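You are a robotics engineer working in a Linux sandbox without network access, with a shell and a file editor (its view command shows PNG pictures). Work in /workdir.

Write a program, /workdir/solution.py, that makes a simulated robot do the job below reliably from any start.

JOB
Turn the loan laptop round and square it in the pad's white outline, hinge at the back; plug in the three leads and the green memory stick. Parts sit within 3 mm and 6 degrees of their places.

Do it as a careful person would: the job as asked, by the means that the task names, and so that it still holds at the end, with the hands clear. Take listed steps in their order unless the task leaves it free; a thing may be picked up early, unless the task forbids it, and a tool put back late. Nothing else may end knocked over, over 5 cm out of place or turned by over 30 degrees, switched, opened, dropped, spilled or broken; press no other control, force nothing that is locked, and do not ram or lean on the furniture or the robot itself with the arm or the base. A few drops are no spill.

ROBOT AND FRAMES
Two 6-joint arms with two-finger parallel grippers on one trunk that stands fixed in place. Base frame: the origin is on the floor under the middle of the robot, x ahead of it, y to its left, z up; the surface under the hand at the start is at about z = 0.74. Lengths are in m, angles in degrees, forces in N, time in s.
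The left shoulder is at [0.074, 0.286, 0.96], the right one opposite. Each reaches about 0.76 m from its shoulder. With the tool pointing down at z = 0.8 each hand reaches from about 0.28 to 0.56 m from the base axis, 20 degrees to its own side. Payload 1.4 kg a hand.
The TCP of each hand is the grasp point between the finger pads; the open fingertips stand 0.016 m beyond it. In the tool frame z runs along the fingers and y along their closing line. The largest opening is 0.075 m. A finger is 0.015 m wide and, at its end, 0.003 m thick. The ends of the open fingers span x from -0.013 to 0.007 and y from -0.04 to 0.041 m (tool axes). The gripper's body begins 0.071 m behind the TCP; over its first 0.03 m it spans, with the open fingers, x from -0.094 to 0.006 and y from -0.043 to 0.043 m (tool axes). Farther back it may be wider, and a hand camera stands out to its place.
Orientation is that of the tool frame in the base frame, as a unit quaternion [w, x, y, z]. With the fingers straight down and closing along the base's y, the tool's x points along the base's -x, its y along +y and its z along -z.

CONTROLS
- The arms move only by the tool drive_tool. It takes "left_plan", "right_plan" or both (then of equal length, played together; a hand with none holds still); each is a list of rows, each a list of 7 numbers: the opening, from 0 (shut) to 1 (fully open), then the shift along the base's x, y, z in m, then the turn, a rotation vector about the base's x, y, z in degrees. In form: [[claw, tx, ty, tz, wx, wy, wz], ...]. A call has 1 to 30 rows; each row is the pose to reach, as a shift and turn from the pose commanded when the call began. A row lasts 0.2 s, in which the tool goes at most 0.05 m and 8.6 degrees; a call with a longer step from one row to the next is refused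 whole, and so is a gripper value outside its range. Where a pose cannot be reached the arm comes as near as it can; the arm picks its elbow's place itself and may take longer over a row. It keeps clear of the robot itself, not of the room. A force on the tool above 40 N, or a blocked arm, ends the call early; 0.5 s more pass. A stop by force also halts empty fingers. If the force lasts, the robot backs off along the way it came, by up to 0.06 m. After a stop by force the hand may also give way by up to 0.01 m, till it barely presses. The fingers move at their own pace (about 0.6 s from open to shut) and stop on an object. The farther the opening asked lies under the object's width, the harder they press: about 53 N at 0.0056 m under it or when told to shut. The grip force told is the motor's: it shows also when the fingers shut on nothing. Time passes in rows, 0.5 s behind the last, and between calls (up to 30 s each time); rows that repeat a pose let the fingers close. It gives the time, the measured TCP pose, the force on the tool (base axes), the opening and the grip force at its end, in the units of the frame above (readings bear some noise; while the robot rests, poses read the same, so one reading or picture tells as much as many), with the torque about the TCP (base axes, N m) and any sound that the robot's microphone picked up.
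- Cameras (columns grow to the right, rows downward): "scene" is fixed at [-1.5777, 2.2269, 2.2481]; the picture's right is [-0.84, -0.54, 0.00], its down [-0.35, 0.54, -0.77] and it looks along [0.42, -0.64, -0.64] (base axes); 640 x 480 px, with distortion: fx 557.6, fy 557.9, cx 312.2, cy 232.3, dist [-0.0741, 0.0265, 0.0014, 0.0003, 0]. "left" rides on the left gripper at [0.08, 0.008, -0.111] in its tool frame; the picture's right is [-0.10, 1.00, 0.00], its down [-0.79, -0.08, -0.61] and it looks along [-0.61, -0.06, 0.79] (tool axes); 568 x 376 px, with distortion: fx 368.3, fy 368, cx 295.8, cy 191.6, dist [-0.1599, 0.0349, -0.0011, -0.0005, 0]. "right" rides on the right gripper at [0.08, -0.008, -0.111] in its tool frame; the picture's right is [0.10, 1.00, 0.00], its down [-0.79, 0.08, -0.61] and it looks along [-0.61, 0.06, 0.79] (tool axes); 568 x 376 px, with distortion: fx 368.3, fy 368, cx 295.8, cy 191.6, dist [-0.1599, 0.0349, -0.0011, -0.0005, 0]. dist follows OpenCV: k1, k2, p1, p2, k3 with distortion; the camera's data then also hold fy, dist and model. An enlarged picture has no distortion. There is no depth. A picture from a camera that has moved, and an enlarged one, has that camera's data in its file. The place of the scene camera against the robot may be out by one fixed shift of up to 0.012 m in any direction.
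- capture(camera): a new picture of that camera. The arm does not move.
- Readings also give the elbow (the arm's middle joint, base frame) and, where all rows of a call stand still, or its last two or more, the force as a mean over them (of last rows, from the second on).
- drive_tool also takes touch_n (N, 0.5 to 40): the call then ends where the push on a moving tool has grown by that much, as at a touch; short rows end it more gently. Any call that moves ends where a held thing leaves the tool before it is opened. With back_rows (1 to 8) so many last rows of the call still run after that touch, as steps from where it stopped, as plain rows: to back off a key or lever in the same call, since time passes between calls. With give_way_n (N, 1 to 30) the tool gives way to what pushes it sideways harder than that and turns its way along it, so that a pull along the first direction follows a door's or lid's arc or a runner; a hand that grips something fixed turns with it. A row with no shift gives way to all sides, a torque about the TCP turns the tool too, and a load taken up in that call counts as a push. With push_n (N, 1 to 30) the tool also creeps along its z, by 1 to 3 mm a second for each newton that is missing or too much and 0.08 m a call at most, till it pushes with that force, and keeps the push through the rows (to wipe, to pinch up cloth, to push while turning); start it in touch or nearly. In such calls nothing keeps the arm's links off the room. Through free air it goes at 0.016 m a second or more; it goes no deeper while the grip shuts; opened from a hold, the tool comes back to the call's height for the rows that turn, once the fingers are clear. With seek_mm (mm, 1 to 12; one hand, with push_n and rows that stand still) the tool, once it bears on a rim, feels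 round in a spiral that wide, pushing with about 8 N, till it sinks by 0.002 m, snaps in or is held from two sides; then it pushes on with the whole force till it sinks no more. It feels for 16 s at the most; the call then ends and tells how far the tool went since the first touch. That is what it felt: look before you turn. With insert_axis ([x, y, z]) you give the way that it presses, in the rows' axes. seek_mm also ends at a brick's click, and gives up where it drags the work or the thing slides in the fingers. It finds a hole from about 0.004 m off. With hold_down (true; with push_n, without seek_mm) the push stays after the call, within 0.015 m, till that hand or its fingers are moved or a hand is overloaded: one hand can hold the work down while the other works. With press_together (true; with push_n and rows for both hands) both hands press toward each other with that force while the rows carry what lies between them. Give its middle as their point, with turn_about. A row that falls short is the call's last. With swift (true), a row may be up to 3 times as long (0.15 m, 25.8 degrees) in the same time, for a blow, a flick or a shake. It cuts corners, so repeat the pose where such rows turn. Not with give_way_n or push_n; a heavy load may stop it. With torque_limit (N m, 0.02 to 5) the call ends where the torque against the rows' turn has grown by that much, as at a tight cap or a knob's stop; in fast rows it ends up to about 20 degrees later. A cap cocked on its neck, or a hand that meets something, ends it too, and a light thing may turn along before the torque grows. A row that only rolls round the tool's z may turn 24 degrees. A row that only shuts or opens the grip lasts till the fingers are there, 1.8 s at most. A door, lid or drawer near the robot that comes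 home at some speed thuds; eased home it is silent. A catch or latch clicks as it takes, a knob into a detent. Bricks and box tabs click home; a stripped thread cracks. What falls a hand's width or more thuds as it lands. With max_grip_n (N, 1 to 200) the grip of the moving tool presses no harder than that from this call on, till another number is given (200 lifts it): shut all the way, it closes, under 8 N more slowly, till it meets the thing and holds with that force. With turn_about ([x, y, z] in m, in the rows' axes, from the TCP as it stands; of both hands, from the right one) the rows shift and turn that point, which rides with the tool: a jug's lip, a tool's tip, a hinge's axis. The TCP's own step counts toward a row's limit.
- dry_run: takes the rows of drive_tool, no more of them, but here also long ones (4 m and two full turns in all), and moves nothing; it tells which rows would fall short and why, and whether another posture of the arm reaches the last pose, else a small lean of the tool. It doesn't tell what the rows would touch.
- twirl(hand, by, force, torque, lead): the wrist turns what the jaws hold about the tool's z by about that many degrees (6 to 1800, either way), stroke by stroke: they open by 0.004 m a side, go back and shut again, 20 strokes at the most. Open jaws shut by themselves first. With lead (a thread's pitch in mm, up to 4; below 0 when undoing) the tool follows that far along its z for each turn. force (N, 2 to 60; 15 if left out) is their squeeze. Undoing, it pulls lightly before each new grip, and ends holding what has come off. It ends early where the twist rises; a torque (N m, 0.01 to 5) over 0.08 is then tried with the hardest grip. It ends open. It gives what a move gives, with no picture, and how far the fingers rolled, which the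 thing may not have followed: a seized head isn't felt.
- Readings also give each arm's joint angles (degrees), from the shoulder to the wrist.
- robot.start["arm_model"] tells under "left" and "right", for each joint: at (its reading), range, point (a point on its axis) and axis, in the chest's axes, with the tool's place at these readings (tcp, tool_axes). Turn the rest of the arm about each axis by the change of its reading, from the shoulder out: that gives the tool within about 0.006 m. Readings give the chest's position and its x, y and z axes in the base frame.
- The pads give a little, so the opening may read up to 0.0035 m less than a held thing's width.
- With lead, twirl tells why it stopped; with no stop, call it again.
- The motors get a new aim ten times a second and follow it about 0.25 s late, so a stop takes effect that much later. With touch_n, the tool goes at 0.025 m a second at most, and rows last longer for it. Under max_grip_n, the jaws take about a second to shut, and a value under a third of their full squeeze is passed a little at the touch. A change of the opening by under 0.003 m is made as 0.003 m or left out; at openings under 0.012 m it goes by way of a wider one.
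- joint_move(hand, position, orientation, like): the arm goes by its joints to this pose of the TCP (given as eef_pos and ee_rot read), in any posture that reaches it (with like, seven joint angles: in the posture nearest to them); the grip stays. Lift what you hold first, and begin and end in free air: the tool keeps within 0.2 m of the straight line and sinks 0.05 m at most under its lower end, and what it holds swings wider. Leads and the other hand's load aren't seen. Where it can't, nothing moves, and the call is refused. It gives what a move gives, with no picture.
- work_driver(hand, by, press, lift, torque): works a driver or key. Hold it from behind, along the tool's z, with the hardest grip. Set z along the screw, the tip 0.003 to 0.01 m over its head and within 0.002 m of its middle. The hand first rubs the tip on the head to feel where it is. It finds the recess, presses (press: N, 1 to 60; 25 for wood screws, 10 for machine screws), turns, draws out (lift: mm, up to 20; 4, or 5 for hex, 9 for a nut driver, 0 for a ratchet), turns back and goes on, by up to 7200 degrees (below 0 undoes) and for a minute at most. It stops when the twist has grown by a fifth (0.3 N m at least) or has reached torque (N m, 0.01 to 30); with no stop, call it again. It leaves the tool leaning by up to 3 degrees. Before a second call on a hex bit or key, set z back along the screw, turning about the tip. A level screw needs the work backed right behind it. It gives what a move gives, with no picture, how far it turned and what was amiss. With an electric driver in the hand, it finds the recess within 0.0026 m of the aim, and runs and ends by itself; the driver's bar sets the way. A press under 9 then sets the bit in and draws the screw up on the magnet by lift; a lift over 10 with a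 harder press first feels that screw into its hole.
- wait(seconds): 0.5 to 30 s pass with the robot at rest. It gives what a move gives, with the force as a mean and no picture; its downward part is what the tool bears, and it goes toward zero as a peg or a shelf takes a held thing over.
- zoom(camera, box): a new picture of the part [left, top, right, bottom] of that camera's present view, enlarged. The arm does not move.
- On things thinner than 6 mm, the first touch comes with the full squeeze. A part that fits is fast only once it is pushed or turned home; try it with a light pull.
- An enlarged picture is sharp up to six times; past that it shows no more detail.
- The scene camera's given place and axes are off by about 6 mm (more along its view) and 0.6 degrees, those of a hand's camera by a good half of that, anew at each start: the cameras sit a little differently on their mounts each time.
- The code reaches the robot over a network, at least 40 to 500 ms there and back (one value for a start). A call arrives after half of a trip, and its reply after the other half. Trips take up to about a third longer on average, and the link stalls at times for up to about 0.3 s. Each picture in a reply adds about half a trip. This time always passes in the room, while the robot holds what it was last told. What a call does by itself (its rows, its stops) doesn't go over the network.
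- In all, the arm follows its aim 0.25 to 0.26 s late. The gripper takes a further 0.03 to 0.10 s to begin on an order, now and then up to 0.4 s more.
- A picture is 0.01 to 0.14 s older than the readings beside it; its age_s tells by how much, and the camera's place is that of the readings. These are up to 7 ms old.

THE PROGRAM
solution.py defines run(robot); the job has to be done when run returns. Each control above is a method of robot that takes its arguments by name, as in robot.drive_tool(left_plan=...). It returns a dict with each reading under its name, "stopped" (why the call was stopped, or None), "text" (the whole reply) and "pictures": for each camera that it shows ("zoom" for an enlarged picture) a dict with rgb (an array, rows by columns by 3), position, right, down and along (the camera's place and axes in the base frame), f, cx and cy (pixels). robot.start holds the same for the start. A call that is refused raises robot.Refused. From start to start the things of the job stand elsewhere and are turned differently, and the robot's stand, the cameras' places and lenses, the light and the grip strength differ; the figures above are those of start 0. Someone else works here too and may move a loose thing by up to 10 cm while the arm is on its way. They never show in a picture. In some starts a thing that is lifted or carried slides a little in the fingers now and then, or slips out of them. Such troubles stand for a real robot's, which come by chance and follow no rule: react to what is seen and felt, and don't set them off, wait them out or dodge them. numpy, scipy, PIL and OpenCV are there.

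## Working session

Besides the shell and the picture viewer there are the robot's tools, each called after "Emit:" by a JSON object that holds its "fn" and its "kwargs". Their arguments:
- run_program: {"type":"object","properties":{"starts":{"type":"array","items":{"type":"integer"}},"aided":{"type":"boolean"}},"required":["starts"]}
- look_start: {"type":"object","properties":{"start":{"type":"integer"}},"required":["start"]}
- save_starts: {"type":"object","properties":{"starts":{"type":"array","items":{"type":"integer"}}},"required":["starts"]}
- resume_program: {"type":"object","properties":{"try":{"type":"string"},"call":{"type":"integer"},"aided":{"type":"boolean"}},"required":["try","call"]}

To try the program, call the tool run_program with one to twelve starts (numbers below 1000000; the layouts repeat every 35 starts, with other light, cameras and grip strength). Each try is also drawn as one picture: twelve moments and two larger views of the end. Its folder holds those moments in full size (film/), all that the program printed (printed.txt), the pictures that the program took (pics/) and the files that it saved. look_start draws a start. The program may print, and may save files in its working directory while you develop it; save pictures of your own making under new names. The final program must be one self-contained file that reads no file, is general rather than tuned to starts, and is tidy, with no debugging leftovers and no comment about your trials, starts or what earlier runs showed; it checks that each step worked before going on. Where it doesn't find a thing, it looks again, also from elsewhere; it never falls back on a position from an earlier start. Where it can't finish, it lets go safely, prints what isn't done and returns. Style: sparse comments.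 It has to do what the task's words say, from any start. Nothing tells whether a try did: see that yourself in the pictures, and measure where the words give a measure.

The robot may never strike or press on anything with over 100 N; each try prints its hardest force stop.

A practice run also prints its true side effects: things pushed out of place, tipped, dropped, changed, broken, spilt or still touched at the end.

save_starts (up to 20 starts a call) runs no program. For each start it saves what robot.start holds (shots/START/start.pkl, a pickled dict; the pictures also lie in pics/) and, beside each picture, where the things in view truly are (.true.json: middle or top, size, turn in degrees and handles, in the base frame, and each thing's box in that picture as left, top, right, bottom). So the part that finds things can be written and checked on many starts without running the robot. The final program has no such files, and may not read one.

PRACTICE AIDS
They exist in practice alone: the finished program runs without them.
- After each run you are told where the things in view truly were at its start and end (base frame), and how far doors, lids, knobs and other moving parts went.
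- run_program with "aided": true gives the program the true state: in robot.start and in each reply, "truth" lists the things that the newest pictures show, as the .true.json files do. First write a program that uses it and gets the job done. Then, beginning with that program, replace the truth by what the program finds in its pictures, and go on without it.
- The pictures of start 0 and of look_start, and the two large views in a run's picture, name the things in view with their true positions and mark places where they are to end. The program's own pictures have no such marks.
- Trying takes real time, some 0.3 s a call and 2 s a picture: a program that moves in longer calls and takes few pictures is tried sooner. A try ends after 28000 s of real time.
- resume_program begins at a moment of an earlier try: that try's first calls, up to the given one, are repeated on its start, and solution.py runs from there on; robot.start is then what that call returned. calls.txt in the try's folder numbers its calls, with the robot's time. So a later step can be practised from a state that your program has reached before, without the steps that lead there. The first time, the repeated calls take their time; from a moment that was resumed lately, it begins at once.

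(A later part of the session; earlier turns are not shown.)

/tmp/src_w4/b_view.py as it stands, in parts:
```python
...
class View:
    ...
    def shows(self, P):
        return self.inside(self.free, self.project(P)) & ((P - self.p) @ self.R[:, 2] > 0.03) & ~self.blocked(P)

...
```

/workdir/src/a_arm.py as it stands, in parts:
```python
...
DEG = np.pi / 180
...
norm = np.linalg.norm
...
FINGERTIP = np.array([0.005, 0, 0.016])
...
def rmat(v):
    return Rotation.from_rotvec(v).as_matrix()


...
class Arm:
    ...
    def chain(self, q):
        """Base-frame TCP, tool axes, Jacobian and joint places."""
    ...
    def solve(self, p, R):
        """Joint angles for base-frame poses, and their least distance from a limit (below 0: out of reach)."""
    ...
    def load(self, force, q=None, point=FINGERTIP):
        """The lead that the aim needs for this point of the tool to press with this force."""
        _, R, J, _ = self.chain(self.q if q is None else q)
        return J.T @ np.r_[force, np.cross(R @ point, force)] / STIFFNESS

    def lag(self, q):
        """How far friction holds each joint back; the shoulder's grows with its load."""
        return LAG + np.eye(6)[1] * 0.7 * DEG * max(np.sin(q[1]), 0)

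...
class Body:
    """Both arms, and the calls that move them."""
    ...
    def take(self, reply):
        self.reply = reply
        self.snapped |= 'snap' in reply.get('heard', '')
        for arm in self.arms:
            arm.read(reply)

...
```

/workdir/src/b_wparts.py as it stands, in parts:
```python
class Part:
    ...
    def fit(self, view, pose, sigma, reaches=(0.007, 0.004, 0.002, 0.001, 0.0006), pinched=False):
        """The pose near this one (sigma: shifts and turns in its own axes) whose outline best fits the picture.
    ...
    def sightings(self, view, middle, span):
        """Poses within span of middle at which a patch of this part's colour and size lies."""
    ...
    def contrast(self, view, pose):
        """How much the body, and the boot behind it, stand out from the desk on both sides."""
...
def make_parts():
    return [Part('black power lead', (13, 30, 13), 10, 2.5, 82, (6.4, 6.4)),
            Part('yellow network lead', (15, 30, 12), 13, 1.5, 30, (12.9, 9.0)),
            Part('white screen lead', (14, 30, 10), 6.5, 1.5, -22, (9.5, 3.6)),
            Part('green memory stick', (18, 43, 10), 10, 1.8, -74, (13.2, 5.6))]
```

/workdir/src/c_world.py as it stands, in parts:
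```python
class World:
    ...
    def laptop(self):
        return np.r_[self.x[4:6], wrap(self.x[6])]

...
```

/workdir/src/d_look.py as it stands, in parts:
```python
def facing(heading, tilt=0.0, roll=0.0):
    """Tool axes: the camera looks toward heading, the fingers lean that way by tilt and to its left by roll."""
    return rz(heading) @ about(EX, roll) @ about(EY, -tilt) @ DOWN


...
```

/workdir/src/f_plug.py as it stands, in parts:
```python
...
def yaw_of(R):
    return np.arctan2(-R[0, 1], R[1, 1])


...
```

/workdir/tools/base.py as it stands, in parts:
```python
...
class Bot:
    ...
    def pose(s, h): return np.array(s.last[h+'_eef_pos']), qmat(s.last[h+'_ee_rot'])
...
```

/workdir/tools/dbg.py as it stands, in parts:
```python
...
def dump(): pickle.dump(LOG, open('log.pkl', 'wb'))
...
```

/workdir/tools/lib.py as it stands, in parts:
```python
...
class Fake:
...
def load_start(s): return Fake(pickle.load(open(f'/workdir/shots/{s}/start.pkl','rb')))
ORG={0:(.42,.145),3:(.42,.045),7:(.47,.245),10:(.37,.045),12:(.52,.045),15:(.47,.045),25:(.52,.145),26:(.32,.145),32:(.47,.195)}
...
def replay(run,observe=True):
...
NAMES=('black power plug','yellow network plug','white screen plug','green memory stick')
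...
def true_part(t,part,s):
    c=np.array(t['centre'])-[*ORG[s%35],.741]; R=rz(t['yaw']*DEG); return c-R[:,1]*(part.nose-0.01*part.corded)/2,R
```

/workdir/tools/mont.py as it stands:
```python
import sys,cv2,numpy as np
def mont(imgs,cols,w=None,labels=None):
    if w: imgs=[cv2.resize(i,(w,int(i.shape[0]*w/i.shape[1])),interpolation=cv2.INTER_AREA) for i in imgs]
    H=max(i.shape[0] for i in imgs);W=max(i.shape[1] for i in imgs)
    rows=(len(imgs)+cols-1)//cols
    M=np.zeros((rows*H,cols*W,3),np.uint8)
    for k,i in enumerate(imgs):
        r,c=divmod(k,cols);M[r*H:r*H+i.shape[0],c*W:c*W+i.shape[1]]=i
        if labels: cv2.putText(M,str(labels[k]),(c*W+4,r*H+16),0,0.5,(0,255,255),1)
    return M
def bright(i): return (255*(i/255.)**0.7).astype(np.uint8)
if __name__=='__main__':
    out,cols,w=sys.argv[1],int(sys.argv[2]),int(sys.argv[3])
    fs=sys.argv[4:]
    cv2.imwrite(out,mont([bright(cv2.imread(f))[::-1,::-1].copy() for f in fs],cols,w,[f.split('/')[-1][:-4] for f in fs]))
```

```bash
cd /workdir && for s in 12 0 26; do echo "#### $s"; ./sh 025_start$s 1 400 " look \| F [0-9]\| held \|stroke\| fit " | head -62; done
```

```text
#### 12
148 ===== black power lead
167 hover [ 147.5 -302.5 5.5] ([ 154.5, -298.8, 3.9], -1) ([ 154., -303., 5.], 0.0, 90) (30, -21, False)
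171 take True 0.0123 [ 154.6 -302.5 1.2]
183 hover [ 82. -207. 6.5] ([ 102. , -225. , 5.3], 15) ([ 102., -228., 7.], 15.0, 91) (30, -15, False)
187 take True 0.0122 [ 98.9 -229.7 -1.4]
195 hover [ 82. -207. 6.5] None ([ 140., -248., 5.], -9.0, 90) (30, -9, False)
Trouble: the black power lead could not be found and picked up
205 ===== black power lead
224 hover [ 134.7 -249.5 5.5] ([ 139.4, -246. , 5.1], -10) ([ 140., -248., 5.], -9.0, 90) (42, -9, False)
Trouble: a place is out of the right hand's reach
229 ===== black power lead
248 hover [ 133.8 -251. 5.7] ([ 139.6, -245.6, 5. ], -9) ([ 140., -248., 5.], -9.0, 90) (42, -9, False)
Trouble: a place is out of the right hand's reach
253 ===== black power lead
272 hover [ 135.2 -249.3 5.5] ([ 139.4, -245.9, 5.1], -9) ([ 140., -248., 5.], -9.0, 90) (42, -9, False)
Trouble: a place is out of the right hand's reach
277 ===== yellow network lead
296 hover [ 15.8 -294.6 4.7] ([ 15.5, -293. , 4.7], -2) ([ 15.9, -295.5, 5. ], -2.0, 90) (30, 0, False)
300 take True 0.0141 [ 14. -300. -1.9]
302 gauged [ 15. -291.8 4.8] ([ 15.9, -295.5, 5. ], -3.0, 90)
315 lined [0. 0.] [-1.1 0.8 -2. ]
322 PRESS yellow IN [-0.4 1.2] [-0.1 15.5 0.1]
328 seen_home yellow True ([ 30. , -176.5, 11. ], 0.0, 90)
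328 ===== white screen lead
347 hover [ -31.9 -324. 3.9] ([ -31.8, -322.3, 3.8], 4) ([ -31.1, -324.3, 4. ], 4.0, 90) (30, 0, False)
351 take True 0.0129 [ -33.1 -327.2 -1.8]
353 gauged [ -32.9 -321.9 3.7] ([ -32.1, -324.3, 4. ], 4.0, 90)
366 lined [0. 0.] [-0.8 1. -1.3]
373 PRESS white IN [0.4 1.3] [-0.3 9.5 0.3]
379 seen_home white True ([ -22. , -176.2, 11. ], 0.0, 90)
379 ===== green memory stick
393 hover [-125.4 -298.8 3.4] ([-126. , -298.1, 3.1], -16) ([-125.4, -299.8, 4. ], -16.0, 90) (30, 0, False)
397 take True 0.0169 [-128. -299.6 -2.7]
399 gauged [-126.9 -297.2 3.2] ([-126.4, -298.8, 4. ], -16.0, 90)
412 lined [0. 0.] [-0.1 2.5 -0.5]
419 PRESS green IN [-0.2 0.8] [-0.4 11.8 -0. ]
425 seen_home green True ([ -75., -183., 11.], 0.0, 90)
Trouble: the yellow network lead is not seen in its port
432 ===== yellow network lead
Trouble: the yellow network lead could not be found and picked up
457 ===== yellow network lead
Trouble: the yellow network lead could not be found and picked up
482 ===== yellow network lead
Trouble: the yellow network lead could not be found and picked up
507 ===== white screen lead
Trouble: the white screen lead could not be found and picked up
532 ===== white screen lead
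Trouble: the white screen lead could not be found and picked up
557 ===== white screen lead
Trouble: the white screen lead could not be found and picked up
582 ===== green memory stick
Trouble: the green memory stick could not be found and picked up
607 ===== green memory stick
Trouble: the green memory stick could not be found and picked up
632 ===== green memory stick
Trouble: the green memory stick could not be found and picked up
Not done: the black power lead is not plugged in.
Not done: the yellow network lead is not plugged in.
Not done: the white screen lead is not plugged in.
Not done: the green memory stick is not plugged in.
655 END lap [0.2 0.1] -0.3 true ([1., 0.], 0.0) [False, False, False, False] 1142.6
#### 0
113 ===== black power lead
127 hover [ 149.5 -334.8 5.2] ([ 148. , -332.3, 4.9], 1) ([ 148., -335., 5.], 2.0, 90) (30, 0, False)
131 take True 0.0121 [ 147.8 -339.6 -0.5]
133 gauged [ 148.3 -330.6 5. ] ([ 148., -335., 6.], 1.0, 90)
146 lined [0. 0.] [ 0.7 0.2 -0.1]
153 PRESS black IN [1.1 2.3] [ 0.3 12.1 0.9]
159 seen_home black True ([ 82., -177., 11.], 0.0, 90)
159 ===== yellow network lead
173 hover [ 83.7 -299.7 5. ] ([ 82.2, -297.9, 4.9], 7) ([ 82.2, -299.5, 5. ], 6.0, 90) (30, 0, False)
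177 take True 0.0141 [ 81.7 -303.1 -2.7]
179 gauged [ 82.4 -297.2 4.9] ([ 82.2, -299.5, 5. ], 6.0, 90)
192 lined [0. 0.] [ 0.4 1.4 -1.3]
199 PRESS yellow IN [0.3 1.8] [ 0.3 14.6 0.7]
205 seen_home yellow True ([ 30. , -176.5, 11. ], 0.0, 90)
205 ===== white screen lead
Trouble: the white screen lead lies out of reach
220 ===== white screen lead
238 hover [ -11.9 -343.4 3.8] None ([ -12.2, -343.3, 4. ], 5.0, 90) (30, 0, False)
246 hover [ -11.3 -343.5 3.9] None ([ -12.2, -343.3, 4. ], 5.0, 90) (30, 0, False)
Trouble: the white screen lead lies out of reach
254 ===== white screen lead
Trouble: the white screen lead lies out of reach
269 ===== white screen lead
288 hover [ -12. -343.3 3.9] ([ -12.5, -342.2, 4. ], 5) ([ -12.2, -343.3, 4. ], 5.0, 90) (30, 0, False)
292 take True 0.013 [ -12.4 -347.4 -2.3]
294 gauged [ -11.9 -341.4 4.1] ([ -12.2, -343.3, 4. ], 5.0, 90)
307 lined [0. 0.] [-0.3 0.4 0.5]
313 PRESS white IN [-0.6 1.5] [-0.2 8.6 1. ]
319 seen_home white True ([ -22. , -177.3, 11. ], 0.0, 90)
319 ===== green memory stick
338 hover [-120.4 -359.8 3.7] ([-121. , -359.7, 4.5], 7) ([-121.4, -360. , 4. ], 7.0, 90) (30, 0, False)
342 take True 0.0169 [-121.4 -361.9 -1.6]
344 gauged [-121.1 -361.1 4.6] ([-121.4, -360. , 4. ], 7.0, 90)
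Trouble: a place is out of the right hand's reach
Trouble: a place is out of the right hand's reach
468 ===== green memory stick
487 hover [-121.2 -359.6 3.5] ([-121.5, -360.2, 4.6], 7) ([-121.4, -360. , 4. ], 7.0, 90) (30, 0, False)
491 take True 0.0169 [-122.2 -362.6 -1.3]
493 gauged [-121.9 -361.2 4.8] ([-122.4, -360. , 4. ], 7.0, 90)
506 lined [0. 0.] [0.4 1.2 0.5]
513 PRESS green IN [0.6 1.4] [0.2 9. 1.4]
519 seen_home green True ([ -73., -185., 11.], 0.0, 90)
529 seen_home black True ([ 84., -178., 11.], 3.0, 91)
530 seen_home yellow True ([ 32.1, -177.5, 11. ], 3.0, 90)
531 seen_home white True ([ -21. , -177.3, 11. ], 1.0, 91)
531 seen_home green False ([ -73., -185., 11.], 0.0, 90)
537 seen_home green True ([ -73., -185., 11.], 0.0, 90)
538 END lap [-0.1 -0.6] 0.4 true ([-0., -1.], 0.0) [True, True, True, True] 864.3
#### 26
65 ===== black power lead
79 hover [ 96.4 -325.6 5.2] ([ 94.7, -314.8, 4.5], 5) ([ 95., -319., 5.], 5.0, 90) (30, 0, False)
83 take True 0.012 [ 96.2 -321.2 -0.7]
85 gauged [ 96.7 -313.1 4.5] ([ 97., -319., 6.], 4.0, 90)
98 lined [0. 0.] [ 2.6 -1.7 0.8]
105 PRESS black IN [1.4 2.5] [ 0.4 13.5 -0.2]
111 seen_home black False ([ 82., -178., 11.], 0.0, 90)
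117 seen_home black True ([ 82., -178., 11.], 0.0, 90)
117 ===== yellow network lead
131 hover [ 17.1 -335.3 4.5] ([ 17. , -332.7, 4.5], -5) ([ 16.9, -335.5, 5. ], -5.0, 90) (30, 0, False)
135 take True 0.014 [ 16.7 -338.4 -2.1]
137 gauged [ 17.4 -333.1 4.5] ([ 17.9, -335.5, 5. ], -5.0, 90)
150 lined [0. 0.] [ 0.7 1.9 -1.2]
157 PRESS yellow IN [0.7 1.4] [ 0.2 14.4 0.4]
163 seen_home yellow True ([ 30. , -177.5, 11. ], 0.0, 90)
163 ===== white screen lead
Trouble: the white screen lead lies out of reach
Trouble: the laptop could not be seen well enough
Trouble: the laptop could not be seen well enough
Trouble: the laptop could not be seen well enough
Trouble: the laptop could not be seen well enough
Trouble: the laptop could not be seen well enough
Trouble: the laptop could not be seen well enough
Trouble: the laptop could not be seen well enough
Trouble: the laptop could not be seen well enough
Trouble: the laptop could not be seen well enough
Trouble: the laptop could not be seen well enough
Trouble: the laptop could not be seen well enough
Trouble: the laptop could not be seen well enough
Trouble: the laptop could not be seen well enough
Not done: the white screen lead is not plugged in.
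Not done: the green memory stick is not plugged in.
423 END lap [ 1.3 -0.6] -0.4 true ([ 1., -1.], 0.0) [True, True, False, False] 528.6
```

```bash
cd /workdir && cat > tools/t_aim.py <<'E'
from lib import *
def aims(run):
    log=pickle.load(open(glob.glob(f'/workdir/runs/{run}*')[0]+'/log.pkl','rb')); b=Body(Fake(log[0][2])); A=b.right; pose=None
    for i,(name,kw,r) in enumerate(log[1:],1):
        q0=A.q.copy()
        if 'left_joint angles' in r: b.take(r)
        if name=='joint_move' and kw['hand']=='right': pose=(np.array(kw['position']),Rotation.from_quat(np.roll(kw['orientation'],-1)).as_matrix())
        elif name=='drive_tool' and 'right_plan' in kw:
            row=np.array(kw['right_plan'][-1]); pose=(pose[0]+row[1:4],rmat(row[4:]*DEG)@pose[1])
        else: continue
        yield i,name,A.solve(*pose)[0],q0,A.q.copy(),A
if __name__=='__main__':
    np.set_printoptions(precision=2,suppress=True,linewidth=200,sign=' ',floatmode='fixed')
    for run,a,z in (('025_start21',114,129),('025_start5',172,186),('025_start12',355,368)):
        print(run)
        for i,name,aim,q0,q,A in aims(run):
            if a<=i<=z: print(i,'moved',(q-q0)/DEG,'resid',(aim-q)/DEG)
            if i==z: print('q',q/DEG,'lag',A.lag(q)/DEG); print(A.chain(q)[2][:3]*DEG*1000)
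E
./py tools/t_aim.py
```

```text
025_start21
114 moved [ 12.73  -7.88  11.77 -10.75   3.57  16.83] resid [-0.06 -2.01  0.43 -0.26  0.43  0.57]
115 moved [ 0.15  1.10  0.29 -2.51  0.00  0.49] resid [ 0.45  1.97 -2.06  0.15  0.09  0.78]
117 moved [ 1.20  0.68 -2.78  1.23  0.23  1.39] resid [ 0.30  2.11 -2.06  1.42  0.17  0.57]
118 moved [ 0.15  1.37 -2.19  1.03  0.03  0.23] resid [ 0.61  1.70 -1.33  0.69  0.09  0.82]
119 moved [ 0.40  0.82 -1.32  0.26  0.02  0.19] resid [ 0.58  1.68 -1.23  0.69  0.33  1.01]
120 moved [ 0.03  0.65 -1.19  0.34  0.01  0.10] resid [ 0.72  1.44 -0.68  0.43  0.45  1.10]
122 moved [ 0.29 -0.02  0.02  0.08  0.33  0.39] resid [ 0.42  0.17  0.51 -0.24 -0.01  0.68]
123 moved [ 0.00  0.06  0.19 -0.09 -0.02 -0.00] resid [ 0.52  1.52 -1.04 -0.07 -0.55  0.74]
124 moved [-0.02  0.01 -0.38  0.02 -0.01  0.04] resid [ 0.47  0.83 -0.64 -0.00 -0.53  0.60]
125 moved [ 0.03  0.51 -0.53 -0.04  0.02  0.08] resid [ 0.56  1.13 -0.29  0.19 -0.45  0.70]
126 moved [ 0.11 -0.03 -0.09  0.11 -0.00 -0.01] resid [ 0.53  0.23  0.12  0.34 -0.42  0.80]
127 moved [ 0.42 -0.07  0.12 -0.68 -1.03  0.02] resid [ 0.56 -0.92  0.79 -0.99 -1.05  0.52]
128 moved [ 0.40  0.69 -1.90  1.20  0.12  0.49] resid [ 1.52  1.74 -1.39 -2.65 -1.61  0.86]
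129 moved [ 0.11  1.04 -2.10  1.43  0.11  0.50] resid [ 2.41  1.37 -1.15 -5.14 -3.14  0.73]
q [ 35.32  68.21  47.03  44.97  65.21 -52.59] lag [ 0.25  1.35  0.75  0.60  0.62  0.55]
[[-6.28 -2.66 -4.06 -3.34  1.86 -0.77]
 [ 7.71 -1.88 -2.87 -2.37 -2.23 -0.03]
 [ 0.00 -9.57 -5.29 -0.98 -0.62 -0.02]]
025_start5
172 moved [13.37 -2.02 -2.13 -3.61  4.07 19.60] resid [-0.06  0.57 -1.06 -0.99  0.51  0.76]
173 moved [ 0.49  2.40 -0.28 -3.29  0.21  1.01] resid [ 0.29  1.17 -0.98 -0.83  0.28  0.63]
175 moved [ 1.66 -0.07 -1.13  0.14  0.20  1.51] resid [ 0.04  0.33 -1.47  1.01  0.30  0.56]
176 moved [ 0.35  0.50 -0.74  0.07 -0.00  0.61] resid [ 0.26  1.40 -1.47  0.67  0.44  0.55]
177 moved [ 0.29  0.62 -0.69 -0.01  0.08  0.49] resid [ 0.42  1.34 -1.38  0.15  0.78  0.53]
178 moved [ 0.21  0.34 -0.79  0.03  0.12  0.20] resid [ 0.43  1.27 -0.91 -0.03  0.70  0.45]
180 moved [ 0.43  0.02 -0.14 -0.03  0.14  0.59] resid [ 0.23  1.19 -0.91 -0.23  0.52  0.29]
181 moved [ 0.12  0.45 -0.30  0.01  0.25 -0.08] resid [ 0.31  1.23 -0.96 -0.42  0.22  0.14]
182 moved [ 0.06  0.02 -0.07 -0.19 -0.02  0.08] resid [ 0.35  1.19 -1.04 -0.35 -0.16  0.49]
183 moved [ 0.18  0.13 -0.10 -0.00  0.02 -0.00] resid [ 0.34  1.38 -1.11 -0.10 -0.03  0.68]
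184 moved [-0.01  0.23 -0.10 -0.01 -0.02 -0.01] resid [ 0.43  1.33 -1.20 -0.20  0.08  0.91]
185 moved [ 0.10 -0.07 -0.40 -0.68 -0.69  0.01] resid [ 0.42 -0.53 -0.47 -0.99 -0.96  0.42]
186 moved [ 0.69  0.76 -0.67 -0.10  0.14  0.69] resid [ 1.07  0.73 -1.43 -2.12 -1.78  0.61]
q [ 37.83  43.28  97.23  19.82  67.42 -50.61] lag [ 0.25  1.18  0.75  0.60  0.62  0.55]
[[-5.35 -2.68 -5.33 -3.25  1.93 -0.77]
 [ 5.96 -2.08 -4.14 -2.53 -2.18 -0.03]
 [ 0.00 -7.64 -4.48 -0.96 -0.53 -0.02]]
025_start12
355 moved [ 0.64  1.98  1.09 -3.51  0.30  1.07] resid [ 0.19  1.06  0.50 -0.49  0.60  0.48]
357 moved [ 1.44 -0.10 -1.14  0.80 -0.08  1.11] resid [ 0.17 -1.57 -0.46  0.09  0.20  0.77]
358 moved [ 0.45  0.07  0.05 -1.06 -0.01  0.80] resid [ 0.35 -0.30  0.24 -0.52  0.59  0.68]
359 moved [ 0.31  0.05 -0.08 -0.04 -0.02  0.21] resid [ 0.53  0.76 -0.28 -0.89  0.82  1.04]
360 moved [ 0.60  0.03 -0.02 -0.55  0.49  0.90] resid [ 0.18  1.26 -0.34 -0.55  0.42  0.42]
362 moved [-0.00 -0.01  0.05 -0.12 -0.09  0.08] resid [ 0.31  1.53 -0.92 -0.11 -0.42  0.40]
363 moved [ 0.08  0.26 -0.04 -0.18  0.01  0.02] resid [ 0.49  1.39 -1.02 -0.13 -0.18  0.74]
364 moved [ 0.30  0.20 -0.13 -0.03  0.10  0.10] resid [ 0.27  1.14 -0.91  0.05 -0.26  0.77]
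365 moved [ 0.26  0.02 -0.10 -0.30 -0.07  0.62] resid [ 0.26  1.18 -0.90 -0.25 -0.27  0.44]
366 moved [ 0.33  0.56 -0.41  0.09  0.06  0.18] resid [ 0.26  1.05 -0.60 -0.60 -0.06  0.59]
367 moved [ 0.05 -0.09 -0.19 -0.01 -0.20  0.11] resid [ 0.71 -0.40  0.34 -1.62 -1.91  0.31]
368 moved [ 0.22  0.02  0.07 -0.33 -0.11  0.10] resid [ 1.38  0.08  0.28 -2.10 -3.28  0.53]
q [ 14.85  50.86  81.99  39.45  61.58 -75.00] lag [ 0.25  1.24  0.75  0.60  0.62  0.55]
[[-2.79 -3.30 -6.11 -4.04  0.84 -0.77]
 [ 7.68 -0.88 -1.62 -1.07 -2.78 -0.02]
 [ 0.00 -7.79 -4.21 -0.37 -0.72 -0.01]]
```

```bash
cd /workdir && cat > tools/t_reach.py <<'E'
from lib import *
b=Body(load_start(0)); A=b.right; parts=make_parts()
for o in sorted(set(ORG.values())):
    row=[]
    for part in parts:
        c=[]
        for tilt in (14,22,30,38,46,54):
            R=facing(90*DEG,tilt*DEG); m=[]
            for y,z in ((-0.183,0.005),(-0.225,0.03)):
                q,mg=A.solve(np.array([o[0]+part.port[0],o[1]+y,.741+z])-R@FINGERTIP,R); m.append(mg)
            c.append(f'{max(min(m)/DEG,-9):3.0f}')
        row.append(''.join(c))
    print(o,[k for k in ORG if ORG[k]==o][:2],' |'.join(row))
E
./py tools/t_reach.py; sed -n 344,470p runs/025_start0/calls.txt | cut -c1-80 | awk '{print $2,$3}' | sort | uniq -c | sort -rn | head -5; sed -n 343,352p runs/025_start0/calls.txt
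```

```text
(0.32, 0.145) [26]  51 58 58 54 45 37 | 58 58 53 48 44 38 | 53 47 41 36 31 28 | 43 37 30 25 20 15
(0.37, 0.045) [10]  46 43 40 37 33 28 | 49 45 42 38 34 28 | 51 48 44 40 35 28 | 39 35 33 30 28 27
(0.37, 0.095) [16, 23]  46 50 48 45 43 35 | 54 53 50 48 43 35 | 56 52 48 45 42 35 | 45 40 35 32 29 27
(0.37, 0.145) [4, 18]  44 50 55 53 45 36 | 52 58 58 54 45 37 | 58 58 52 48 44 38 | 53 46 41 35 31 27
(0.37, 0.195) [1, 2]  32 43 52 55 47 39 | 49 57 63 56 48 40 | 55 64 59 53 48 42 | 61 55 48 41 36 31
(0.37, 0.245) [6, 8]   8 27 40 50 49 42 | 35 47 57 58 51 44 | 50 61 67 60 53 46 | 57 65 57 49 43 37
(0.42, 0.045) [3]  38 41 39 36 32 28 | 46 43 40 37 33 28 | 49 45 42 38 34 28 | 50 47 44 40 35 28
(0.42, 0.145) [0, 20]  23 34 42 48 44 36 | 44 51 55 53 45 36 | 52 59 58 54 45 37 | 58 57 52 47 43 38
(0.42, 0.195) [17, 33]  -6 19 31 40 46 38 | 33 44 52 55 47 39 | 49 57 63 56 48 40 | 56 64 59 53 47 42
(0.42, 0.245) [21, 28]  -9 -9 14 29 39 41 | 10 28 41 50 49 42 | 36 48 58 58 51 44 | 51 62 67 60 53 47
(0.47, 0.045) [15]  18 25 30 33 32 28 | 39 41 39 36 32 28 | 46 43 40 37 33 28 | 49 45 42 38 34 28
(0.47, 0.095) [11, 19]  -0 15 24 30 35 34 | 37 42 46 44 41 35 | 47 50 48 46 43 35 | 54 53 51 48 43 35
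(0.47, 0.145) [13, 27]  -9 -9 13 23 31 36 | 24 34 43 49 44 36 | 44 51 55 53 45 36 | 52 59 59 54 46 37
(0.47, 0.195) [32]  -9 -9 -9 10 23 31 | -2 20 32 41 46 38 | 33 44 53 55 47 39 | 49 57 63 56 48 40
(0.47, 0.245) [7]  -9 -9 -9 -9  8 22 | -9 -9 16 30 40 41 | 11 29 41 51 49 42 | 36 48 58 58 51 44
(0.52, 0.045) [12]  -9 -9 -9 -9 -9 -9 | 19 26 31 34 32 28 | 39 41 39 36 32 28 | 46 43 40 37 33 28
(0.52, 0.145) [25]  -9 -9 -9 -9 -9 -9 | -9 -5 15 25 32 36 | 25 35 43 50 44 36 | 45 51 55 53 45 37
      1 773.8 s
      1 772.9 s
      1 769.9 s
      1 769.6 s
      1 768.7 s
343 542.5 s capture
344 543.3 s zoom
345 544.6 s drive_tool
346 546.3 s drive_tool
347 547.8 s drive_tool
348 549.2 s drive_tool
349 551.9 s drive_tool
350 556.8 s drive_tool
351 557.8 s joint_move
352 558.0 s capture
```

```bash
cd /workdir && cat > tools/t_det.py <<'E'
from lib import *
import os,re
def collect(run):
    """views from the right hand in which parts truly lie on the desk"""
    s=int(run.split('start')[1]); out=[]
    for i,name,kw,r,v,b,w in replay(run):
        if name=='capture' and v.arm is b.right and w.found and b.right.gap<0.001 or name=='capture' and v.arm is b.right and b.right.gap>0.025:
            T={t['name']:t for t in r.get('truth') or []}; tr={}
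            for n,p in zip(NAMES,w.parts):
                if n in T and T[n]['centre'][2]<0.7495: tr[p.colour]=true_part(T[n],p,s)
            if tr and norm(w.laptop[:2])<0.01:
                v.arm=None; v.rgb=v.rgb.astype(np.uint8)
                for k in ('soft','hue','warm','lum','yellow','tint'): delattr(v,k)
                out.append((run,i,v,tr,b.right.gap))
    pickle.dump(out,open(f'/workdir/view/det_{run}.pkl','wb'))
def load(run):
    if not os.path.exists(f'/workdir/view/det_{run}.pkl'): collect(run)
    for run,i,v,tr,gap in pickle.load(open(f'/workdir/view/det_{run}.pkl','rb')):
        v.rgb=v.rgb.astype(np.float32); v.lum=v.rgb.mean(2); v.yellow=v.rgb[...,0]-v.rgb[...,2]*np.exp(-v.grey_hue); yield run,i,v,tr,gap
if __name__=='__main__':
    parts={p.colour:p for p in make_parts()}
    for run,idx,col in (('025_start5',(101,),'black'),('025_start0',(215,230,238,246,254,264,279),'white'),('025_start26',(173,),'white'),('025_start21',range(151,190),'black'),('025_start7',(220,243),'black')):
        for _,i,v,tr,gap in load(run):
            if min(abs(i-k) for k in idx)<=2 and col in tr:
                p=parts[col]; t=tr[col]; print(run,i,gap,'true',t[0]*1000,round(yaw_of(t[1])/DEG),'shown',v.shows(t[0]))
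                for g in p.sightings(v,t[0],0.2):
                    pose,sh=p.fit(v,g,p.LYING); print('     ',pose[0]*1000,round(yaw_of(pose[1])/DEG),round(sh,2),round(p.contrast(v,pose),2))
                cv2.imwrite(f'/workdir/view/d_{run}_{i}.png',bright(v.rgb[::-1,::-1,::-1]))
E
time ./py tools/t_det.py
```

```text
025_start5 101 0.0 true [ 115. -301.    5.] -6 shown False
      [ 348.7 -447.2    5.7] 13 0.4 -0.17
      [ 349.6 -444.8    5.8] -178 0.52 0.01
      [ 112.9 -312.7    5.5] -23 0.54 0.11
      [ 112.6 -313.1    5.5] 157 0.57 0.69
025_start0 215 0.0 true [ -12.2 -343.3    4. ] 5 shown False
      [ 119.6 -315.6    4. ] 77 0.25 -0.01
      [ 119.8 -315.6    4. ] -102 0.21 -0.2
      [ 119.2 -235.5    4. ] 90 0.5 0.4
      [ 117.8 -235.5    4. ] -90 0.54 -0.12
025_start0 230 0.0 true [ -12.2 -343.3    4. ] 5 shown False
      [ 218.4 -353.4    4. ] 82 0.37 -0.12
      [ 214.1 -352.6    3.9] -99 0.35 -0.06
      [ 137.6 -326.6    4. ] 57 0.46 -0.03
      [ 139.2 -327.6    4.1] -123 0.44 -0.01
      [ 124.3 -235.5    4. ] 90 0.43 0.25
      [ 126.  -235.5    4. ] -90 0.48 -0.24
025_start0 238 0.0361 true [ -12.2 -343.3    4. ] 5 shown True
      [ -12.8 -341.9    3.1] 5 0.71 0.22
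      [ -12.9 -341.     3.2] -175 0.65 0.04
      [ -33.8 -292.8    4. ] 9 0.07 0.01
      [ -33.9 -292.5    4. ] -171 0.03 0.05
      [-222.3 -276.3    4. ] 2 0.0 -1.35
      [-220.8 -276.4    3.9] -178 0.0 -1.31
      [  31.3 -264.1    4.1] -12 0.28 -0.05
      [  31. -265.    4.] 167 0.24 -0.65
      [  76.4 -253.6    4.1] 59 0.18 0.04
      [  79.8 -255.5    4.1] -119 0.2 0.08
      [ 148.1 -252.3    3.6] 90 0.37 -0.04
      [ 150.5 -252.6    3.7] -90 0.37 -1.09
025_start0 246 0.0361 true [ -12.2 -343.3    4. ] 5 shown True
      [   5.  -390.3    4. ] -46 0.13 -0.8
      [   4.7 -390.6    4. ] 137 0.17 -0.03
      [ -12.5 -341.     3.3] 5 0.63 0.15
      [ -13.1 -339.4    3.3] -172 0.64 0.04
      [ -33.4 -294.8    4. ] 2 0.36 0.06
      [ -33.4 -294.7    4. ] -178 0.35 0.0
      [  33.8 -269.7    4. ] -6 0.14 -0.15
      [  33.9 -268.8    4.1] 175 0.11 -0.5
      [  78.  -253.9    4.2] 53 0.28 0.04
      [  80.6 -255.7    4.1] -128 0.28 0.03
      [ 148.8 -242.5    4.3] 84 0.15 -0.09
      [ 148.2 -243.2    4.2] -93 0.11 -0.25
025_start0 264 0.0 true [ -12.2 -343.3    4. ] 5 shown False
      [ 220.  -354.     4.1] 84 0.44 -0.07
      [ 222.3 -354.2    4.2] -97 0.51 -0.04
      [ 134.1 -324.9    4. ] 56 0.55 -0.02
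      [ 139.1 -328.1    4.1] -122 0.42 -0.02
      [ 125.2 -235.6    4. ] 90 0.5 0.3
      [ 126.2 -235.6    4.1] -90 0.55 -0.27
025_start0 279 0.0 true [ -12.2 -343.3    4. ] 5 shown False
      [ 130.9 -323.     4. ] 57 0.52 0.01
      [ 133.2 -324.5    4.1] -123 0.51 -0.03
      [ 124.5 -235.6    4. ] 90 0.53 0.19
      [ 125.2 -235.6    4. ] -90 0.55 -0.27
025_start26 173 0.0 true [ -37.8 -278.3    4. ] -8 shown True
      [ -39.6 -273.8    4. ] -6 0.67 -0.58
      [ -39.5 -269.     4. ] 177 0.35 -0.01
      [ -37.9 -243.9    3.9] -4 0.27 0.01
      [ -36.8 -237.2    4. ] 173 0.16 -0.03
      [  41.9 -233.6    4. ] -55 0.13 -0.32
      [  43.3 -232.8    4. ] 127 0.07 -0.59
      [  87.  -176.1    5. ] -31 0.11 -0.28
      [  86.6 -175.8    5. ] 148 0.12 -0.23
      [134.6 -89.4   5. ] 65 0.14 -0.02
      [133.1 -88.7   5. ] -115 0.07 -0.39
025_start21 150 0.035 true [ 134. -326.    5.] 2 shown True
      [ 127.5 -323.     5.3] -63 0.18 -0.59
      [ 132.  -321.     5.5] 118 0.11 -0.87
025_start21 160 0.0 true [ 134. -326.    5.] 2 shown True
025_start21 165 0.0 true [ 134. -326.    5.] 2 shown False
      [ 285.4 -531.7    5.6] 19 0.95 -0.31
      [ 285.8 -533.     5.6] -153 0.65 0.2
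025_start21 170 0.0 true [ 134. -326.    5.] 2 shown False
025_start21 175 0.0 true [ 134. -326.    5.] 2 shown True
      [ 134.8 -327.1    5.5] 8 0.76 0.89
      [ 134.8 -326.1    5.4] -172 0.83 0.16
025_start21 178 0.0 true [ 134. -326.    5.] 2 shown True
      [ 134.2 -326.2    5.5] -2 0.79 1.02
      [ 134.2 -332.2    5.5] 177 0.49 0.65
025_start21 181 0.0 true [ 134. -326.    5.] 2 shown True
      [ 134.  -326.3    5.4] -1 0.91 0.0
      [ 134.  -326.5    5.3] 179 0.9 -0.81
025_start21 184 0.0 true [ 134. -326.    5.] 2 shown False
025_start21 187 0.0 true [ 134. -326.    5.] 2 shown True
      [ 133.8 -326.4    5.5] -1 0.84 1.03
      [ 133.8 -326.1    5.5] 179 0.74 -0.17
025_start21 190 0.0 true [ 134. -326.    5.] 2 shown True
      [ 202.5 -414.1    5.4] -51 0.34 -0.18
      [ 205.8 -411.3    5.5] 129 0.31 0.39
      [ 347.  -330.1    6. ] -1 0.36 -0.04
      [ 347. -330.    6.] 179 0.36 -0.02
025_start7 220 0.035 true [  89. -235.    7.] 24 shown True
      [  89.6 -232.4    4.6] 22 0.99 0.0
      [  89.6 -232.4    4.6] -157 0.98 -0.79
      [307.9 -60.8   5.6] -45 0.42 0.58
      [307.5 -61.2   5.5] 135 0.42 0.55
025_start7 243 0.035 true [  89. -235.    7.] 24 shown True
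      [  94.3 -247.2    5.7] 18 0.42 0.2
      [  93.9 -245.4    5.8] -161 0.48 0.26
      [  85.3 -217.6    6.5] -73 0.09 -0.32
      [  85.7 -217.5    6.5] 107 0.09 -0.28
real	1m40.202s
user	1m37.862s
sys	0m0.892s
```

```bash
cd /workdir && wc -l src/*.py tools/*.py && cat src/a_arm.py
```

```text
   215 src/a_arm.py
   379 src/b_view.py
   152 src/b_wparts.py
   196 src/c_world.py
   123 src/d_look.py
   177 src/e_push.py
   333 src/f_plug.py
    61 src/z_main.py
    67 tools/arm.py
    51 tools/ba.py
    45 tools/base.py
    25 tools/cam.py
    63 tools/dbg.py
    27 tools/e1.py
    19 tools/e10.py
    18 tools/e11.py
    13 tools/e12.py
    30 tools/e13.py
    19 tools/e14.py
    19 tools/e15.py
    31 tools/e2.py
    20 tools/e3.py
    31 tools/e4.py
    15 tools/e5.py
    31 tools/e6.py
    30 tools/e7.py
    43 tools/e8.py
    40 tools/e9.py
    28 tools/full.py
    34 tools/kin.py
    47 tools/lib.py
    15 tools/mont.py
    15 tools/plot.py
    17 tools/summ.py
    18 tools/t1.py
    18 tools/t_aim.py
    13 tools/t_all.py
    28 tools/t_det.py
    18 tools/t_find.py
    33 tools/t_lag.py
    13 tools/t_parts.py
    16 tools/t_plan.py
    13 tools/t_reach.py
    12 tools/t_rep.py
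    15 tools/t_track.py
   250 tools/vis.py
  2876 total
"""Square the loan laptop in the pad's outline, then plug in its three leads and the memory stick.

Places are in the pad's frame (origin in the middle of the outline, x to the back) unless named otherwise.
"""
import copy
import itertools

import cv2
import numpy as np
from scipy.ndimage import gaussian_filter1d, map_coordinates
from scipy.spatial.transform import Rotation

DEG = np.pi / 180
EX, EY, EZ = np.eye(3)
DOWN = np.diag([-1.0, 1.0, -1.0])
norm = np.linalg.norm

OPENING = 0.075
FINGERTIP = np.array([0.005, 0, 0.016])
FINGER = np.array([[x, side * y, z] for side in (-1, 1) for x, y, z in (
    (0.001, 0.003, 0), (-0.006, 0.003, 0), (0.002, 0.007, -0.017), (-0.014, 0.007, -0.017))])
STIFFNESS = np.array([80.0, 80.0, 80.0, 10.0, 10.0, 10.0])
LAG = np.array([0.25, 0.7, 0.75, 0.6, 0.62, 0.55]) * DEG


class Trouble(Exception):
    """A step did not work."""


def rmat(v):
    return Rotation.from_rotvec(v).as_matrix()


def rvec(R):
    return Rotation.from_matrix(R).as_rotvec()


def skew(a):
    return np.array([[0, -a[2], a[1]], [a[2], 0, -a[0]], [-a[1], a[0], 0]])


def about(axis, angle):
    K = skew(axis)
    return np.eye(3) + np.sin(angle) * K + (1 - np.cos(angle)) * K @ K


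def rz(angle):
    return about(EZ, angle)


def wrap(angle):
    return (angle + np.pi) % (2 * np.pi) - np.pi


def unit(v):
    return v / (norm(v, axis=-1, keepdims=True) + 1e-12)


class Arm:
    """One soft arm, commanded joint by joint: q is where it reads, aim is what it was last told."""

    def __init__(self, robot, hand):
        self.robot, self.hand = robot, hand
        self.side = 1 if hand == 'left' else -1
        model, chest = robot.start['arm_model'][hand], np.array(robot.start['chest position'])
        self.used = [i for i, a in enumerate(model['axis']) if norm(a) > 0.5]
        self.zero = np.array(model['at'])[self.used] * DEG
        self.limits = np.array(model['range'])[self.used] * DEG
        self.points = np.array(model['point'])[self.used] + chest
        self.axes = unit(np.array(model['axis'])[self.used])
        self.tcp = np.array(model['tcp']) + chest
        self.tool = rmat(rvec(np.array(model['tool_axes']).T))
        tcp, R, _, P = self.chain(np.array([0, 0, 90, 90, 90, 0]) * DEG)
        self.shoulder, self.upper, self.fore = P[1], P[2] - P[1], P[3] - P[2]
        self.drop = P[3, 2] - P[4, 2]
        self.wrist = (np.array([P[3, 0], P[3, 1], P[4, 2]]) - tcp) @ R
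        self.read(robot.start)
        self.aim, self.claw = self.q.copy(), min(1.0, self.gap / OPENING)

    def chain(self, q):
        """Base-frame TCP, tool axes, Jacobian and joint places."""
        R, t, axes, points = np.eye(3), np.zeros(3), [], []
        for axis, point, angle in zip(self.axes, self.points, q - self.zero):
            axes.append(R @ axis)
            points.append(R @ point + t)
            turn = about(axis, angle)
            t, R = t + R @ (point - turn @ point), R @ turn
        tcp, axes, points = R @ self.tcp + t, np.array(axes), np.array(points)
        return tcp, R @ self.tool, np.vstack([np.cross(axes, tcp - points).T, axes.T]), points

    def solve(self, p, R):
        """Joint angles for base-frame poses, and their least distance from a limit (below 0: out of reach)."""
        w = p + R @ self.wrist - self.points[0]
        heading = np.arctan2(w[..., 1], w[..., 0])
        out = np.stack([np.cos(heading), np.sin(heading), 0 * heading], -1)
        across = np.cross(EZ, out)
        z = R[..., 2]
        pitch = np.arctan2((z * out).sum(-1), z[..., 2]) % (2 * np.pi)
        r = norm(w[..., :2], axis=-1) - (self.shoulder - self.points[0])[0] - self.drop * np.sin(pitch)
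        h = w[..., 2] + (self.points[0] - self.shoulder)[2] - self.drop * np.cos(pitch)
        a, b = norm(self.upper), norm(self.fore)
        cos = (r * r + h * h - a * a - b * b) / (2 * a * b)
        bend = np.arccos(np.clip(cos, -1, 1))
        lift = np.arctan2(r, h) - np.arctan2(b * np.sin(bend), a + b * np.cos(bend))
        elbow = bend + np.arctan2(self.fore[2], self.fore[0])
        hinge = np.cos(pitch)[..., None] * out - np.sin(pitch)[..., None] * EZ
        roll = np.arctan2((R[..., 1] * hinge).sum(-1), (R[..., 0] * hinge).sum(-1))
        lean = np.arcsin(np.clip((z * across).sum(-1), -1, 1))
        q = np.stack([-self.side * heading, lift, elbow, pitch - lift - elbow,
                      np.pi / 2 + self.side * lean, self.side * roll], -1)
        margin = np.minimum(q - self.limits[:, 0], self.limits[:, 1] - q).min(-1)
        return q, np.minimum(margin, np.where(cos < 1, bend - 15 * DEG, -cos))

    def read(self, reply):
        q = np.array(reply[self.hand + '_joint angles'])[self.used] * DEG
        tcp, R, J, _ = self.chain(q)
        told = Rotation.from_quat(np.roll(reply[self.hand + '_ee_rot'], -1)).as_matrix()
        weight = np.repeat([1 / 1e-4, 1 / 1.2e-3], 3)
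        error = np.r_[reply[self.hand + '_eef_pos'] - tcp, rvec(told @ R.T)] * weight
        J = J * weight[:, None]
        self.q = q + np.linalg.solve(J.T @ J + np.eye(6) / 7e-4 ** 2, J.T @ error)
        self.gap = reply[self.hand + '_finger_gap']
        self.force = np.array(reply[self.hand + '_wrist_force'])

    def rows(self, aims):
        p0, R0 = self.chain(self.aim)[:2]
        poses = [self.chain(aim)[:2] for aim in aims]
        return [[self.claw, *map(float, p - p0), *map(float, rvec(R @ R0.T) / DEG)] for p, R in poses]

    def ramp(self, goal, least=1, start=None, pace=1.0):
        start = self.aim if start is None else start
        p0, R0 = self.chain(start)[:2]
        p, R, J, _ = self.chain(goal)
        speed = np.maximum(np.abs(J @ (goal - start)), np.abs(self.chain(start)[2] @ (goal - start)))
        n = max(least, int(np.ceil(max(norm(speed[:3]) / 0.035, norm(speed[3:]) / (7 * DEG)) / pace)))
        return [start + (goal - start) * k / n for k in range(1, n + 1)]

    def load(self, force, q=None, point=FINGERTIP):
        """The lead that the aim needs for this point of the tool to press with this force."""
        _, R, J, _ = self.chain(self.q if q is None else q)
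        return J.T @ np.r_[force, np.cross(R @ point, force)] / STIFFNESS

    def lag(self, q):
        """How far friction holds each joint back; the shoulder's grows with its load."""
        return LAG + np.eye(6)[1] * 0.7 * DEG * max(np.sin(q[1]), 0)

    def lead(self, q, way):
        """How far the aim has to be ahead of joints that come to q this way."""
        return 0.95 * self.lag(q) * np.clip(way / (0.3 * DEG), -1, 1)

    def step(self, shift):
        """The joints' turn that shifts the tool by a little."""
        return np.linalg.solve(self.chain(self.q)[2], np.r_[shift, 0, 0, 0])


class Body:
    """Both arms, and the calls that move them."""

    def __init__(self, robot):
        self.robot = robot
        self.left, self.right = self.arms = [Arm(robot, hand) for hand in ('left', 'right')]
        self.reply, self.snapped = robot.start, False

    def take(self, reply):
        self.reply = reply
        self.snapped |= 'snap' in reply.get('heard', '')
        for arm in self.arms:
            arm.read(reply)

    def anchor(self, arm, q):
        """Go to q by an absolute move, after which the aim is known."""
        p, R = arm.chain(q)[:2]
        like = np.zeros(7)
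        like[arm.used] = q / DEG
        turn = np.roll(Rotation.from_matrix(R).as_quat(), 1)
        self.take(self.robot.joint_move(hand=arm.hand, position=p.tolist(), orientation=turn.tolist(),
                                        like=like.tolist()))
        arm.aim = q.copy()

    def play(self, plans, hold=0, **options):
        """Play lists of aims for one arm or both."""
        length = max(map(len, plans.values())) + hold
        plans = {arm: aims + aims[-1:] * (length - len(aims)) for arm, aims in plans.items()}
        for k in range(0, length, 30):
            self.take(self.robot.drive_tool(**{arm.hand + '_plan': arm.rows(aims[k:k + 30])
                                               for arm, aims in plans.items()}, **options))
            for arm, aims in plans.items():
                arm.aim = aims[k:k + 30][-1].copy()
            why = self.reply['stopped'] or next((key for key in self.reply if 'out of reach' in key), None)
            if why:
                for arm in plans:
                    self.recover(arm)
                raise Trouble(f'a move ended early: {why}')

    def recover(self, arm):
        """Make the aim known again after a move that was cut short."""
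        for _ in range(5):
            try:
                return self.anchor(arm, np.clip(arm.q, arm.limits[:, 0] + 0.5 * DEG, arm.limits[:, 1] - 0.5 * DEG))
            except self.robot.Refused:
                self.take(self.robot.drive_tool(**{arm.hand + '_plan': [[arm.claw, 0.01, 0, 0.015, 0, 0, 0]]}))

    def can_go(self, arm, *path):
        return 'every row is in reach' in self.robot.dry_run(**{arm.hand + '_plan': arm.rows(path)})

    def go(self, arm, *path, hold=2, pace=1.0):
        aims = [arm.aim]
        for q in path[:-1]:
            aims += arm.ramp(q, start=aims[-1], pace=pace)
        last = path[-1] + arm.lead(path[-1], path[-1] - (path[-2] if len(path) > 1 else arm.q))
        self.play({arm: aims[1:] + arm.ramp(last, start=aims[-1], pace=pace)}, hold)

    def grip(self, arm, width, hold=3):
        arm.claw = width / OPENING
        self.play({arm: [arm.aim]}, hold)
```

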